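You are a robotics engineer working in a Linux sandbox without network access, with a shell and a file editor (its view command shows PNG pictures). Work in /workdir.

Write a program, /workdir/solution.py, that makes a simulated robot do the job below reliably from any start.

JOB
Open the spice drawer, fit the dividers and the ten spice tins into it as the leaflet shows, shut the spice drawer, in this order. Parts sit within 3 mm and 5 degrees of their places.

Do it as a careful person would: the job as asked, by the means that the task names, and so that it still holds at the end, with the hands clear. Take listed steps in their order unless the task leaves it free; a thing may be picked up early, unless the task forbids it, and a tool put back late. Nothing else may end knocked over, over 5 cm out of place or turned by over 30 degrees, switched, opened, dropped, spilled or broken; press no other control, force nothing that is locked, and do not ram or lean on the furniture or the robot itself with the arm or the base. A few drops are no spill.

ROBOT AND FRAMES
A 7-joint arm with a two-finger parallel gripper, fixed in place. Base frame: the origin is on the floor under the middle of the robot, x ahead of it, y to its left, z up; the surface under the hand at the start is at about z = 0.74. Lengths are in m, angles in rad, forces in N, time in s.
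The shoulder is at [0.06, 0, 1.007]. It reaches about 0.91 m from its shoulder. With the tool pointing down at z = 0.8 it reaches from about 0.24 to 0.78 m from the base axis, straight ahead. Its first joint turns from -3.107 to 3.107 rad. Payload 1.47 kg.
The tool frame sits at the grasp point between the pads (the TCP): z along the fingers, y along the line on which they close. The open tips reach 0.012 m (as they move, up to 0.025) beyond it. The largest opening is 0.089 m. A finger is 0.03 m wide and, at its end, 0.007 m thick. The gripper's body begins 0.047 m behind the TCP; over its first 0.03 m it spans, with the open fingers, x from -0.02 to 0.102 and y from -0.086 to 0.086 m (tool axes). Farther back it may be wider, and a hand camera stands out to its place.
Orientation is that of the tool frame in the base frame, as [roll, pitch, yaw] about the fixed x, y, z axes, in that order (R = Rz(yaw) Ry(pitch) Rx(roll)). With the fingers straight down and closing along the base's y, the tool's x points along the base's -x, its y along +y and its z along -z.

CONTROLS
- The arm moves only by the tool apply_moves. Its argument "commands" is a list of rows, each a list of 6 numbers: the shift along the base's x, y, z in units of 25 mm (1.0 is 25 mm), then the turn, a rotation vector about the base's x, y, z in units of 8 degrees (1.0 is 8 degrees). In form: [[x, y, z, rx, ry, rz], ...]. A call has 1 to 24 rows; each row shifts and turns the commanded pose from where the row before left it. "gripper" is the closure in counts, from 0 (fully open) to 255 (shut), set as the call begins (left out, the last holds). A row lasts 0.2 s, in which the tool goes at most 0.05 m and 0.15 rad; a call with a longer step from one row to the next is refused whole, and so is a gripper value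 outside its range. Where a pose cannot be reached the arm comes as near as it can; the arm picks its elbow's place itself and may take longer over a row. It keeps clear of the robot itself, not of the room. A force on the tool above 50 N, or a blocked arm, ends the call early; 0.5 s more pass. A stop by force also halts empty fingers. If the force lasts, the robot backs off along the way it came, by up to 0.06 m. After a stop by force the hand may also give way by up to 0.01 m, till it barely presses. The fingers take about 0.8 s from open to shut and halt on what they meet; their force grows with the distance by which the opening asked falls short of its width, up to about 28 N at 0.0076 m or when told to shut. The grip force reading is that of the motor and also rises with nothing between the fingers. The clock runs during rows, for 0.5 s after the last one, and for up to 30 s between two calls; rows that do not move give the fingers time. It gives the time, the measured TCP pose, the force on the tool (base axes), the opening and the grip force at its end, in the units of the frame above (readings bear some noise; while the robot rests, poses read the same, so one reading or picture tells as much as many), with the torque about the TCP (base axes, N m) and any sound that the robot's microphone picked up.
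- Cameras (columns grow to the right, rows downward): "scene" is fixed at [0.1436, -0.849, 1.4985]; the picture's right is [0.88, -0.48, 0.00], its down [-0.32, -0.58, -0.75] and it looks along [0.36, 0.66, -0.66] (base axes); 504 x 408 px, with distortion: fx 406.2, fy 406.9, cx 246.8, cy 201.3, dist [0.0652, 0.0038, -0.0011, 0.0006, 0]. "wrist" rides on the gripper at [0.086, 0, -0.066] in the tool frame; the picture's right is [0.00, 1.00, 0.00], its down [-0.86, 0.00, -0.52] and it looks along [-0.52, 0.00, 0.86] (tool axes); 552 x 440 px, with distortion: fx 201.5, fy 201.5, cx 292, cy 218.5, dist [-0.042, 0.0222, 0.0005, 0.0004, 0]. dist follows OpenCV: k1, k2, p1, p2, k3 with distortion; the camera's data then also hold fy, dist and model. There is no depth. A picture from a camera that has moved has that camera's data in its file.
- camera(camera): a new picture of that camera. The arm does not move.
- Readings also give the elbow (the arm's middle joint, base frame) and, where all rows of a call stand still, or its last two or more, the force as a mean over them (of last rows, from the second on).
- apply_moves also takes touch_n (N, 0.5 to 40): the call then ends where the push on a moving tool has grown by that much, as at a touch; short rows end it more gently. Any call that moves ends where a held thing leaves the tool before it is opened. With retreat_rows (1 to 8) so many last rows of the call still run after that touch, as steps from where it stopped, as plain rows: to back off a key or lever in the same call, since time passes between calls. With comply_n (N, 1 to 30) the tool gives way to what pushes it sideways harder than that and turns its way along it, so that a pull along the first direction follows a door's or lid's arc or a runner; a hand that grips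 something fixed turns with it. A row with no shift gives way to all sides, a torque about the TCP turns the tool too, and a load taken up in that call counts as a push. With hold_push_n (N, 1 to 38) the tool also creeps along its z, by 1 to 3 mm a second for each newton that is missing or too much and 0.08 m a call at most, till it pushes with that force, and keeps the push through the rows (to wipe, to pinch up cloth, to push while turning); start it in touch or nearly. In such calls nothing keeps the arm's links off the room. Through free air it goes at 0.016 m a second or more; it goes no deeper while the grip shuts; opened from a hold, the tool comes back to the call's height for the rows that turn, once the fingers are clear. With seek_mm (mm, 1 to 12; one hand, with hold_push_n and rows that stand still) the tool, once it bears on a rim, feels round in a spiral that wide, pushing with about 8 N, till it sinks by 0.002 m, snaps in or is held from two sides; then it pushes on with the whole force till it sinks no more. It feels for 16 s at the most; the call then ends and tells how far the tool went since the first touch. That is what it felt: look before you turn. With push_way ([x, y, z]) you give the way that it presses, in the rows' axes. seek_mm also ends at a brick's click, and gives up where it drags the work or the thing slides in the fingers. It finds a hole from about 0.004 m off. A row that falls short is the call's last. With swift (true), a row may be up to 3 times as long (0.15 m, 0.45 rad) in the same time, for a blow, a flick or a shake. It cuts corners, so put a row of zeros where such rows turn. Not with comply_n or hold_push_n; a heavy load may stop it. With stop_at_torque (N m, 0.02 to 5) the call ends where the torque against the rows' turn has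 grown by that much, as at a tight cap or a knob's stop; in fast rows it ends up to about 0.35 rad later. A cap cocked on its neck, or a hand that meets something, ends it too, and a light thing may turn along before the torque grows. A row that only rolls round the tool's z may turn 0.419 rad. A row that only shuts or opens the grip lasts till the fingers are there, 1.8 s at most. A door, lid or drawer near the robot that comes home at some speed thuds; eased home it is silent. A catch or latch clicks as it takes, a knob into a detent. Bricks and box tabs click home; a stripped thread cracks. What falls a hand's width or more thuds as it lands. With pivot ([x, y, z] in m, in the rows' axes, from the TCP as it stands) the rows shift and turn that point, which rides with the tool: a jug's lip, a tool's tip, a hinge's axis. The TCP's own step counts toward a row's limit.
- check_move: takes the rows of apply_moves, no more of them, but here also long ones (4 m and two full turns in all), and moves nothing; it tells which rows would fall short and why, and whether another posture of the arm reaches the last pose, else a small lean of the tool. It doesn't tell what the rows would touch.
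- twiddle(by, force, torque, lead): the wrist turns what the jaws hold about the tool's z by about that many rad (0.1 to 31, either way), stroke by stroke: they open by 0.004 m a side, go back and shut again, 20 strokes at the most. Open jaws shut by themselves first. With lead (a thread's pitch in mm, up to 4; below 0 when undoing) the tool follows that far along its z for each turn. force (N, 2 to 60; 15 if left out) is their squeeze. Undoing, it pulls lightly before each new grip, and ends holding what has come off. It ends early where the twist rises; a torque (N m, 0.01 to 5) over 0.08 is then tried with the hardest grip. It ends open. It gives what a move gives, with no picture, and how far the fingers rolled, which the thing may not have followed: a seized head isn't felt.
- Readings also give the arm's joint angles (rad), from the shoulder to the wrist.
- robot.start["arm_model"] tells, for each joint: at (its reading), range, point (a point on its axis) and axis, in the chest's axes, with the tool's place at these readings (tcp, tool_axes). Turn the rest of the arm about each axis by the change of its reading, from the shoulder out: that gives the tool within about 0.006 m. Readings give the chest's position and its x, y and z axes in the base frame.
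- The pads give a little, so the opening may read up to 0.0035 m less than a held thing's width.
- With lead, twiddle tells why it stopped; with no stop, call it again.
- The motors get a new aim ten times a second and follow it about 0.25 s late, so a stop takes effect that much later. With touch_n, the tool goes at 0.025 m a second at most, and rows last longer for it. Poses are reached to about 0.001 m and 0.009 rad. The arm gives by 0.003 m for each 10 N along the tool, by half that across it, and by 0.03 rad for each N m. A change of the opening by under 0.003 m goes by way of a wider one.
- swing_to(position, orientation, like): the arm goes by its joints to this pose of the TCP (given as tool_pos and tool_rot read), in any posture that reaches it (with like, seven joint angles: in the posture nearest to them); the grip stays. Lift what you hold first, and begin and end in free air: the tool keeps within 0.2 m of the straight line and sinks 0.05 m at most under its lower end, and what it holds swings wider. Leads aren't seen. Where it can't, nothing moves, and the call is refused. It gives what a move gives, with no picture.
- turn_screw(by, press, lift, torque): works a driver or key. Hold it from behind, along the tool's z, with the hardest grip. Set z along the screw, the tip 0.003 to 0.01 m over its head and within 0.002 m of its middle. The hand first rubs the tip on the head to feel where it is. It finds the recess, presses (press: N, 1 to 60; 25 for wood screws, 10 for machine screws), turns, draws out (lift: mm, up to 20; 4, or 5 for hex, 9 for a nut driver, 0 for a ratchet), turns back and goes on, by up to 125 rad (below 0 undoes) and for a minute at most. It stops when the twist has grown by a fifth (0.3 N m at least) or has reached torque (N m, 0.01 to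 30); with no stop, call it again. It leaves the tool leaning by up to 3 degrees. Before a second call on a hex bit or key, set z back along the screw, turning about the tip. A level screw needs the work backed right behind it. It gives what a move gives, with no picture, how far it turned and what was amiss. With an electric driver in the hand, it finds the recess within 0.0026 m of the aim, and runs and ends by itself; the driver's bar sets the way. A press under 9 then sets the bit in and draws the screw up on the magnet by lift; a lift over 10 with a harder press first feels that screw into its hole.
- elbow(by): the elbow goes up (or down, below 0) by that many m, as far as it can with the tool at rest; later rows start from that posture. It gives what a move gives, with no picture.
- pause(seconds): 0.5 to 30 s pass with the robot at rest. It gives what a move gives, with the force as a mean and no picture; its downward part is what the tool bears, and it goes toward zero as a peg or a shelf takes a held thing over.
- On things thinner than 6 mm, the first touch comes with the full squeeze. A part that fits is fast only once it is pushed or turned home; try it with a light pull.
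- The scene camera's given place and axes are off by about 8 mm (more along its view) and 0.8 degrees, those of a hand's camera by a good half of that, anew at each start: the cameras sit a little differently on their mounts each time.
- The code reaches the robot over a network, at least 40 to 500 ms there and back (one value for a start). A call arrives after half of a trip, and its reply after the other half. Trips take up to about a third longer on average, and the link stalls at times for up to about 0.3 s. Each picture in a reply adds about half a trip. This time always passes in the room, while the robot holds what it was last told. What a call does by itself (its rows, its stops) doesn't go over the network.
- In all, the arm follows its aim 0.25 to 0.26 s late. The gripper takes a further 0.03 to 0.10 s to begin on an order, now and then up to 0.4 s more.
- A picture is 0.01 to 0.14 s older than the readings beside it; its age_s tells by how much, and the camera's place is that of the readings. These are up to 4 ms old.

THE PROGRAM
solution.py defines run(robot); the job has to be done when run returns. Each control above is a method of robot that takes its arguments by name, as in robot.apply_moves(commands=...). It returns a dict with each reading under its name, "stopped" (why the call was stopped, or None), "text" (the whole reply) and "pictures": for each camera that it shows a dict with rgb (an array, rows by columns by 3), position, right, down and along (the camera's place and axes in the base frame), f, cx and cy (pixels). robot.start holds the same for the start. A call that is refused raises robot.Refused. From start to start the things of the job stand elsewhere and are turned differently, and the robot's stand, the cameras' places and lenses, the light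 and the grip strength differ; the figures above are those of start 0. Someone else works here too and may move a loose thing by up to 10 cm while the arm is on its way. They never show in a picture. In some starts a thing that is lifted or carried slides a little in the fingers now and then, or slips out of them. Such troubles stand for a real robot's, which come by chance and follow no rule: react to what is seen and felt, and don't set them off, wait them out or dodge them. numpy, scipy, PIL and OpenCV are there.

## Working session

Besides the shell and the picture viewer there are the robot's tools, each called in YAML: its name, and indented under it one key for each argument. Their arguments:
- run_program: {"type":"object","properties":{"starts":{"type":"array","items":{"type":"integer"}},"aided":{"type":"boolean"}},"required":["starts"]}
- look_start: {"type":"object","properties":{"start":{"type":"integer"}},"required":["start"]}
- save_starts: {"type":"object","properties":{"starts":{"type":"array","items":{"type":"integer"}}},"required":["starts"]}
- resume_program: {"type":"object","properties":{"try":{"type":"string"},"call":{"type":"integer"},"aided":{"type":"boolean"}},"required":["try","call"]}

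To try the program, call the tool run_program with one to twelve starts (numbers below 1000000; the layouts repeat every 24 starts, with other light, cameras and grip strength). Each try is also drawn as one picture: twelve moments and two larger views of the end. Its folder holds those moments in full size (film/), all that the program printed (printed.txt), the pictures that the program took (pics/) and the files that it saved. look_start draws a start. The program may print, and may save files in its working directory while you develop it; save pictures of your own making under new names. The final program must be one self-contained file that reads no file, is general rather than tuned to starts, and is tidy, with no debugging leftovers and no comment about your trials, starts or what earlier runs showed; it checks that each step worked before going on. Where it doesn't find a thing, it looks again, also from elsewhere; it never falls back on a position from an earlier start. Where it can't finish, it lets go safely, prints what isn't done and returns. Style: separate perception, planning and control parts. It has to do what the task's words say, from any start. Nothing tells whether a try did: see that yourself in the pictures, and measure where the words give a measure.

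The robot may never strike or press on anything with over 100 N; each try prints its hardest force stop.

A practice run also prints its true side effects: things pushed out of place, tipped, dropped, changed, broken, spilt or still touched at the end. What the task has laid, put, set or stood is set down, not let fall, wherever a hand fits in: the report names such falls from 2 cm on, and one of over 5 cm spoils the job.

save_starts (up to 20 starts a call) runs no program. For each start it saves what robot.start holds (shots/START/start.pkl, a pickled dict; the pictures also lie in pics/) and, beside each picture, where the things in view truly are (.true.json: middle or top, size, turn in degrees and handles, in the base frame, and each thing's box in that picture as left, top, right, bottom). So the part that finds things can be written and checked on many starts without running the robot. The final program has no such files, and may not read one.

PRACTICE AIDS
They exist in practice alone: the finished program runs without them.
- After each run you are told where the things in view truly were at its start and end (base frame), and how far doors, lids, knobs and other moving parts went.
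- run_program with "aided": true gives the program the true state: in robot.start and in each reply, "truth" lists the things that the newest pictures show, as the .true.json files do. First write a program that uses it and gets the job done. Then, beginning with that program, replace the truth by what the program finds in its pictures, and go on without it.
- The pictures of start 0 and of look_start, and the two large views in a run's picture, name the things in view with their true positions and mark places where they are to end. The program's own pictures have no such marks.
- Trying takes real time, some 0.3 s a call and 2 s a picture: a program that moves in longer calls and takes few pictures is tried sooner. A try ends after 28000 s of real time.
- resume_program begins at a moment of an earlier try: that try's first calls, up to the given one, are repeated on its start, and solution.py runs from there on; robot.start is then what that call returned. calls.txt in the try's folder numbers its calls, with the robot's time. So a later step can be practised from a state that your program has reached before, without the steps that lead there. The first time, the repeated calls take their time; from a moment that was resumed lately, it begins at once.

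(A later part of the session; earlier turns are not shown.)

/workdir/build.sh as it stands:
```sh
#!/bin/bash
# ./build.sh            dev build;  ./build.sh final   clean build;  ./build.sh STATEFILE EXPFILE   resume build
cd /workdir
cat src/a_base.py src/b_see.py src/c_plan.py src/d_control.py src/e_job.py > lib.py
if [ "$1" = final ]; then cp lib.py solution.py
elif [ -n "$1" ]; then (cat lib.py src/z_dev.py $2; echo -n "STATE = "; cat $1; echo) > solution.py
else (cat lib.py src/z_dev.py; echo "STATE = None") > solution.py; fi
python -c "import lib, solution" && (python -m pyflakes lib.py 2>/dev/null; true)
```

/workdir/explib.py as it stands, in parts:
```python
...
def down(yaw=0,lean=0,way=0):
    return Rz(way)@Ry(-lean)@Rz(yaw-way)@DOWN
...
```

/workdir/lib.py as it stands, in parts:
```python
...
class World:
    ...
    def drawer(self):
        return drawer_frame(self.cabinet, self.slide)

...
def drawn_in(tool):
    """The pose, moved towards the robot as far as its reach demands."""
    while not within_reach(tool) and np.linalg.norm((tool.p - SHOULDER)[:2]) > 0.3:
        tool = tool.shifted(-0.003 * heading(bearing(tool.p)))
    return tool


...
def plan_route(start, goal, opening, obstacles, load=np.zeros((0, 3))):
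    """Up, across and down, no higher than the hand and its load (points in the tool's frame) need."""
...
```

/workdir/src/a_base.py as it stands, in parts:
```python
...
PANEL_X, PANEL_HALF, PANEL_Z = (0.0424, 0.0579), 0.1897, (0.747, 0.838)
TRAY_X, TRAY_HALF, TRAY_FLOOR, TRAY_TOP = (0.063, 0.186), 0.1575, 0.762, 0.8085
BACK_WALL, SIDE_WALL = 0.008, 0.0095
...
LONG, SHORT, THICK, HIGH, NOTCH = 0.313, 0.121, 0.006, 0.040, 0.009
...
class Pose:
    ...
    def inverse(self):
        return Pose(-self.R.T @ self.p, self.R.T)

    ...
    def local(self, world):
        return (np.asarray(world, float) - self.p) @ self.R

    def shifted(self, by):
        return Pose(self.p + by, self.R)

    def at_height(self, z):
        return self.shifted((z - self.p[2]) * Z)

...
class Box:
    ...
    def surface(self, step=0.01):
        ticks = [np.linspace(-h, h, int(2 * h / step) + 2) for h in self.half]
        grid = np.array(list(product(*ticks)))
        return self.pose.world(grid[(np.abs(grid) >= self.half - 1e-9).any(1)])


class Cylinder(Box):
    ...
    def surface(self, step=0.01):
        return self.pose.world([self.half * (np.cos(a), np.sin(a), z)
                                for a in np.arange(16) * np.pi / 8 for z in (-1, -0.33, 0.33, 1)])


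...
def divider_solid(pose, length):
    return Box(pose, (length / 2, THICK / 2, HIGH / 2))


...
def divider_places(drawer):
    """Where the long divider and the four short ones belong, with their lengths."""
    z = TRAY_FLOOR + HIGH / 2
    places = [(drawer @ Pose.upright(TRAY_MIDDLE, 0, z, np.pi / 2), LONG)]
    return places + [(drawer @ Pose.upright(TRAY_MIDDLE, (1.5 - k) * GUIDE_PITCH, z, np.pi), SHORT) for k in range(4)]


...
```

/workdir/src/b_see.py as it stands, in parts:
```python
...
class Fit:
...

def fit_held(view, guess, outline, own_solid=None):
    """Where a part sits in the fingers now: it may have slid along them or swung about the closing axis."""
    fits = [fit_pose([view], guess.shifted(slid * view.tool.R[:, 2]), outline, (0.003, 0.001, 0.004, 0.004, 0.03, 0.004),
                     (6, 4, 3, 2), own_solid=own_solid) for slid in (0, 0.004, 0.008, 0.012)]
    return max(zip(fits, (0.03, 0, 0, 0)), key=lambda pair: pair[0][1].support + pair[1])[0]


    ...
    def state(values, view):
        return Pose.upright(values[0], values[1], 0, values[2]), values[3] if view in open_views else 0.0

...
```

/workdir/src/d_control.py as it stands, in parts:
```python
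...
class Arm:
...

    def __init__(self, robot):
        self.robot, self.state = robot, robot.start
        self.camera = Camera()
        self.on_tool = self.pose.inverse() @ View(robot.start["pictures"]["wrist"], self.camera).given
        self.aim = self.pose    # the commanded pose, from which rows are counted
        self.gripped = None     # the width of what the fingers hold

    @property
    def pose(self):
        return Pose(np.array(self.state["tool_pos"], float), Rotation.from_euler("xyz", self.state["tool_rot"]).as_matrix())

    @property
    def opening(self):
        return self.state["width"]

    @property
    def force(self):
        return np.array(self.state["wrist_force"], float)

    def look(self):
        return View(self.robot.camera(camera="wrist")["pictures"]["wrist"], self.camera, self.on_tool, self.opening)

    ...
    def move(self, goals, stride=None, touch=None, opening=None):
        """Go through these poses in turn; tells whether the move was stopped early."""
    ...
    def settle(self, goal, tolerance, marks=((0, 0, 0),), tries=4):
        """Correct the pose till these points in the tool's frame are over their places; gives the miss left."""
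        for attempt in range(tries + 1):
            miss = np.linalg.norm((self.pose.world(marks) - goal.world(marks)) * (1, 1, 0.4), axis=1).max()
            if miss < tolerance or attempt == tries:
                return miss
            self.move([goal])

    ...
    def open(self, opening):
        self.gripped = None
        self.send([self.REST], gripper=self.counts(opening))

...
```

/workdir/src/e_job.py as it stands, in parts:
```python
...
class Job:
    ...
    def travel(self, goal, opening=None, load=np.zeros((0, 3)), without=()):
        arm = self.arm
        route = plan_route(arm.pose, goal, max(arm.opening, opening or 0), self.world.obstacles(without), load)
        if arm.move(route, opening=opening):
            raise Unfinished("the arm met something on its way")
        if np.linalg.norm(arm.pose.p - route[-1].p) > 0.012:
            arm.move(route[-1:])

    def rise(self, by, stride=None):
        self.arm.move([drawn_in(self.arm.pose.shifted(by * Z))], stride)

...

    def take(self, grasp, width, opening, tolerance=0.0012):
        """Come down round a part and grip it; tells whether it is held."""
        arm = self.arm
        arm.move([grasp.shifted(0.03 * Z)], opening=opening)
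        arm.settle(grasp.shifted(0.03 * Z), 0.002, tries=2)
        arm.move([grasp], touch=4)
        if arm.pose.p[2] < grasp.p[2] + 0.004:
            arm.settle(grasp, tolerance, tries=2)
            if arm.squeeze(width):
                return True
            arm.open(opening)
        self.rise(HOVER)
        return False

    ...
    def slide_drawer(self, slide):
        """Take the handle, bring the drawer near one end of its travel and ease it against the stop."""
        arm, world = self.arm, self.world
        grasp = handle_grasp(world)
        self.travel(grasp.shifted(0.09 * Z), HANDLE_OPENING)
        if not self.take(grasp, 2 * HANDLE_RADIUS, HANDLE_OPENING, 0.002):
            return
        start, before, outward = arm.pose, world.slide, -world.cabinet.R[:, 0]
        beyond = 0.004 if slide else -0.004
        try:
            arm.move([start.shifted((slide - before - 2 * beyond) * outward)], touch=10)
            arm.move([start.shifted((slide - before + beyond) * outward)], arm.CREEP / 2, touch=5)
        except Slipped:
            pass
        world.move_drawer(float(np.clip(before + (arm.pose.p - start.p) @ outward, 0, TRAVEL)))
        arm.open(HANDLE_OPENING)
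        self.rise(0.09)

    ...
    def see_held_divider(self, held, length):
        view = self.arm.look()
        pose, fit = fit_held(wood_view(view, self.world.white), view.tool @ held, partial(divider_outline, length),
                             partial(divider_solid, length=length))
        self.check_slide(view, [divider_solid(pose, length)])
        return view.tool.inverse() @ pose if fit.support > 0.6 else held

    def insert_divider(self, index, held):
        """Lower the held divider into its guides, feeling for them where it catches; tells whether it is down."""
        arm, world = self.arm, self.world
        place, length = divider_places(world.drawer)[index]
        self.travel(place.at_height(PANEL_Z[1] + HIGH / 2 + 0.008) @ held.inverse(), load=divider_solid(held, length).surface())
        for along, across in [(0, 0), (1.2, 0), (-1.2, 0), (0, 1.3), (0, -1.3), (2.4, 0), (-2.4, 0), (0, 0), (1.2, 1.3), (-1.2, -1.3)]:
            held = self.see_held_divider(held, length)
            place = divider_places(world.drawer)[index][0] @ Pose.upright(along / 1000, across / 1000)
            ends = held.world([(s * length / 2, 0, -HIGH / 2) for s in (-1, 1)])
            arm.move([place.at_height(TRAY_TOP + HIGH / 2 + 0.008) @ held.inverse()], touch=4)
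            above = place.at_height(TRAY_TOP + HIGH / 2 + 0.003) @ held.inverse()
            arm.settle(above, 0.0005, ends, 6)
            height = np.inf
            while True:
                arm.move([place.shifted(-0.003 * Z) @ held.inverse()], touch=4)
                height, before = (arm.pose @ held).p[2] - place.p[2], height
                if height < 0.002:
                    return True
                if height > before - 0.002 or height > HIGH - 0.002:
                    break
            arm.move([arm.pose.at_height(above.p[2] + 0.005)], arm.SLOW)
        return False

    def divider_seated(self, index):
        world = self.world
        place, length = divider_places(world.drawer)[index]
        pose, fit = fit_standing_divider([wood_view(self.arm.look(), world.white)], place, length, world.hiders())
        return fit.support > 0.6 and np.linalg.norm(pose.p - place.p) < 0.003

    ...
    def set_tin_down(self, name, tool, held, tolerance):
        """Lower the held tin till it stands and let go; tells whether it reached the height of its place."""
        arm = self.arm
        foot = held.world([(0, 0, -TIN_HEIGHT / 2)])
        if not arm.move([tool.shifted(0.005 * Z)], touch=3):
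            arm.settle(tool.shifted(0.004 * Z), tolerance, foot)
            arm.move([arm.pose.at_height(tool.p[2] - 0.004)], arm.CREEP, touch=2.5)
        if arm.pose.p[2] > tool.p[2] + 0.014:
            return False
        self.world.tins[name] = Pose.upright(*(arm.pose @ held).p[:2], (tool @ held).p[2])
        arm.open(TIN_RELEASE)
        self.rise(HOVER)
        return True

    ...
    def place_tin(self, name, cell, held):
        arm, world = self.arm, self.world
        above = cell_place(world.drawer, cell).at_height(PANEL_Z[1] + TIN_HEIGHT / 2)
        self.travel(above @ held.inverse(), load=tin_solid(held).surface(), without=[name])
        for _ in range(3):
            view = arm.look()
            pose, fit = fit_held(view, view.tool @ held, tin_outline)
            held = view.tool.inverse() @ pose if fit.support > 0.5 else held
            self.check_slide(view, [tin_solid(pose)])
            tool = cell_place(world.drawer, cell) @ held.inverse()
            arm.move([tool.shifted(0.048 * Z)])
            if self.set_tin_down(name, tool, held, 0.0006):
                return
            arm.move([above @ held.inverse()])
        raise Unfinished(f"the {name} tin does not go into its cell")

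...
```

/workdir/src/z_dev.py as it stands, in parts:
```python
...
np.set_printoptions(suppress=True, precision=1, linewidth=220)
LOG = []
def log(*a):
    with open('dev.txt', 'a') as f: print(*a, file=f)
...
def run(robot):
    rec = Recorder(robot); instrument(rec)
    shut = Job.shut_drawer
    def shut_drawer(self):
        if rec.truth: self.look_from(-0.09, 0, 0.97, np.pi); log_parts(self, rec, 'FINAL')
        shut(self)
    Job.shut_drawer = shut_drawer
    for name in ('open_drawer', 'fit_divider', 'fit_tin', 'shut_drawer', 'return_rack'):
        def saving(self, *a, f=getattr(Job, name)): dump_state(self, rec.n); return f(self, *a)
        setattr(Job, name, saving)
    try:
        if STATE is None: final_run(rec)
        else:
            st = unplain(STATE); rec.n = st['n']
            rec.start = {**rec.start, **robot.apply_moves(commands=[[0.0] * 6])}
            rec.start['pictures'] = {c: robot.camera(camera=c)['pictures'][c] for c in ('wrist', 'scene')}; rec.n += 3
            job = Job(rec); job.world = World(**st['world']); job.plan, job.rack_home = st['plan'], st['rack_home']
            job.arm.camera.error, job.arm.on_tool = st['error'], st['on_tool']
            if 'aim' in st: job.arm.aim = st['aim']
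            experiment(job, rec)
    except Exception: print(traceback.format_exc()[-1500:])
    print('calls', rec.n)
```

```bash
cd /workdir && python - <<'EOF'
s=open('src/e_job.py').read()
old=s[s.index("    def insert_divider("):s.index("    def divider_seated(")]
new='''    def caught_end(self, held):
        """Press lightly on the held divider; gives the way along it to the end that rests on something."""
        arm = self.arm
        arm.move([arm.aim.shifted(-0.001 * Z)])
        pose = arm.pose @ held
        torque = arm.torque + np.cross(arm.pose.p - pose.p, arm.force)
        return pose.R[:, 0] * np.sign(np.cross(pose.R[:, 0], Z) @ torque)

    def insert_divider(self, index, held):
        """Ease the held divider in between the tray's walls and push it down its guides; tells whether it is down."""
        arm, world = self.arm, self.world
        place, length = divider_places(world.drawer)[index]
        self.travel(place.at_height(PANEL_Z[1] + HIGH / 2 + 0.008) @ held.inverse(), load=divider_solid(held, length).surface())
        held, aside = self.see_held_divider(held, length), np.zeros(3)

        def lower(foot, stride=None, touch=None):
            goal = divider_places(world.drawer)[index][0].shifted(aside).at_height(foot + HIGH / 2)
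            return arm.move([goal @ held.inverse()], stride, touch)

        for _ in range(8):
            lower(TRAY_TOP + 0.004, touch=3)
            if lower(TRAY_TOP - 0.004, 0.0008, 1.8):
                aside = aside - 0.0009 * self.caught_end(held)
            else:
                foot = np.inf
                while (arm.pose @ held).p[2] - HIGH / 2 < foot - 0.002 and foot > TRAY_FLOOR + 0.002:
                    foot = (arm.pose @ held).p[2] - HIGH / 2
                    lower(TRAY_FLOOR - 0.005, 0.003, 7)
                if foot < TRAY_FLOOR + 0.012:
                    return True
            arm.move([arm.aim.at_height(max(arm.aim.p[2] + 0.003, TRAY_TOP + 0.004 + held.p[2] + HIGH / 2))], arm.SLOW)
        return False

'''
s=s.replace(old,new)
s=s.replace('''        arm.move([grasp.shifted(0.03 * Z)], opening=opening)
        arm.settle(grasp.shifted(0.03 * Z), 0.002, tries=2)
''','''        arm.move([grasp.shifted(0.03 * Z)], opening=opening)
        arm.settle(grasp.shifted(0.03 * Z), 0.0025, tries=2)
''')
s=s.replace("def take(self, grasp, width, opening, tolerance=0.0012):","def take(self, grasp, width, opening, tolerance=0.0015):")
s=s.replace("arm.move([arm.pose.at_height(tool.p[2] - 0.004)], arm.CREEP, touch=2.5)","arm.move([arm.aim.at_height(tool.p[2] - 0.004)], arm.CREEP, touch=2.5)")
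s=s.replace("if self.set_tin_down(name, tool, held, 0.0006):","if self.set_tin_down(name, tool, held, 0.001):")
s=s.replace("self.arm.move([drawn_in(self.arm.pose.shifted(by * Z))], stride)","self.arm.move([drawn_in(self.arm.aim.shifted(by * Z))], stride)")
s=s.replace("route = plan_route(arm.pose, goal,","route = plan_route(arm.aim, goal,")
s=s.replace("start, before, outward = arm.pose,","start, before, outward = arm.aim,")
open('src/e_job.py','w').write(s)
s=open('src/d_control.py').read()
s=s.replace('''    def look(self):''','''    @property
    def torque(self):
        return np.array(self.state["wrist_torque"], float)

    def look(self):''')
open('src/d_control.py','w').write(s)
s=open('src/a_base.py').read()
s=s.replace("TRAY_X, TRAY_HALF, TRAY_FLOOR, TRAY_TOP = (0.063, 0.186)","TRAY_X, TRAY_HALF, TRAY_FLOOR, TRAY_TOP = (0.063, 0.186)")
open('src/a_base.py','w').write(s)
s=open('src/b_see.py').read()
s=s.replace('''def fit_held(view, guess, outline, own_solid=None):''','''def fit_held(view, guess, outline, own_solid=None):''')
open('src/b_see.py','w').write(s)
EOF
cat > exp/e2.py <<'EOF'
_insert = Job.insert_divider
def insert_divider(job, index, held):
    arm, world = job.arm, job.world
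    if index == 1:
        place, length = divider_places(world.drawer)[1]
        job.travel(place.at_height(PANEL_Z[1] + HIGH / 2 + 0.008) @ held.inverse(), load=divider_solid(held, length).surface())
        job.see_held_divider(held, length)
        place, length = divider_places(world.drawer)[1]
        log('place', place.p*1e3)
        for dx in (1.0, 2.0, 0, -1, -2, 3, 4):
            at = place.shifted(dx / 1000 * world.cabinet.R[:, 0])
            arm.move([at.at_height(TRAY_TOP + HIGH / 2 + 0.003) @ held.inverse()], touch=3)
            stopped = arm.move([at.at_height(TRAY_TOP + HIGH / 2 - 0.012) @ held.inverse()], 0.0008, touch=1.8)
            p = arm.pose @ held
            end = job.caught_end(held) if stopped else None
            log('RESULT', dx, stopped, 'ends', [world.drawer.local(p.world((s * length / 2, 0, -HIGH / 2))) * 1e3 for s in (1, -1)], end, arm.state['wrist_force'], arm.state['wrist_torque'])
            for t in REC[0].truth:
                if ('divider' in t['name'] and t['centre'][2] > 0.775) or 'now' in t: log('     ', {k: v for k, v in t.items() if k in ('centre', 'foot_top_z', 'tilt', 'now', 'handles')})
            arm.move([arm.aim.at_height((at.at_height(TRAY_TOP + HIGH / 2 + 0.003) @ held.inverse()).p[2])], arm.SLOW)
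    return _insert(job, index, held)
Job.insert_divider = insert_divider
EOF
sed -i 's/    rec = Recorder(robot); instrument(rec)/    rec = Recorder(robot); instrument(rec); REC.append(rec)/; s/^LOG = \[\]/REC = []/' src/z_dev.py
echo None > none.txt; ./build.sh none.txt exp/e2.py
```

```text
(no output)
```

run_program:
  starts: [46]
  aided: true

```text
start 46: the program ran to its end; ended at 313 s after 201 calls; force stops 0; side effects: none; picture: runs/009_start46/film.png
truly, at the start (base frame, m): spice drawer middle [0.648, 0.08, 0.781], slid to 0.0 (shut 0.0, open 0.175); long divider middle [0.484, 0.528, 0.768], turned -4.0 degrees; short divider middle [0.482, 0.486, 0.768], turned -4.0 degrees; short divider middle [0.479, 0.444, 0.768], turned -4.0 degrees; short divider middle [0.476, 0.402, 0.768], turned -4.0 degrees; short divider middle [0.474, 0.36, 0.768], turned -4.0 degrees; paprika tin middle [0.542, -0.45, 0.77], turned 34.0 degrees; basil tin middle [0.682, -0.206, 0.77], turned 97.0 degrees; salt tin middle [0.409, -0.353, 0.77], turned 158.0 degrees; sumac tin middle [0.519, -0.151, 0.77], turned 132.0 degrees; curry tin middle [0.38, -0.052, 0.77], turned 116.0 degrees; poppy seed tin middle [0.541, -0.227, 0.77], turned 105.0 degrees; turmeric tin middle [0.321, -0.308, 0.77], turned 62.0 degrees; pepper tin middle [0.43, -0.261, 0.77], turned 68.0 degrees; mint tin middle [0.545, -0.33, 0.77], turned -120.0 degrees; cinnamon tin middle [0.393, -0.456, 0.77], turned -66.0 degrees
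truly, at the end (base frame, m): spice drawer middle [0.48, 0.08, 0.781], slid to 0.168 (shut 0.0, open 0.175); long divider middle [0.513, 0.08, 0.782], turned -90.0 degrees; short divider middle [0.512, 0.177, 0.782], turned 0.0 degrees; short divider middle [0.512, 0.112, 0.782], turned 0.0 degrees; short divider middle [0.512, 0.048, 0.782], turned 0.0 degrees; short divider middle [0.474, 0.358, 0.768], turned -3.0 degrees; basil tin middle [0.682, -0.206, 0.77], turned 97.0 degrees; salt tin middle [0.409, -0.353, 0.77], turned 158.0 degrees; sumac tin middle [0.519, -0.151, 0.77], turned 132.0 degrees; curry tin middle [0.376, -0.129, 0.77], turned 103.0 degrees; poppy seed tin middle [0.541, -0.227, 0.77], turned 105.0 degrees; turmeric tin middle [0.321, -0.308, 0.77], turned 62.0 degrees; pepper tin middle [0.43, -0.261, 0.77], turned 68.0 degrees; mint tin middle [0.545, -0.33, 0.77], turned -120.0 degrees; cinnamon tin middle [0.393, -0.456, 0.77], turned -66.0 degrees
truly, parts that move: spice drawer slides from 0 (shut) to 175 (open) mm: 0 at the start, 0 to 175 on the way, 168 at the end
Done: look over the table
Done: clear the drawer's way
Done: open the drawer
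Stopped, as a divider could not be fitted. Not done: fit the dividers; fit the tins; shut the drawer; put the rack back
calls 201
```

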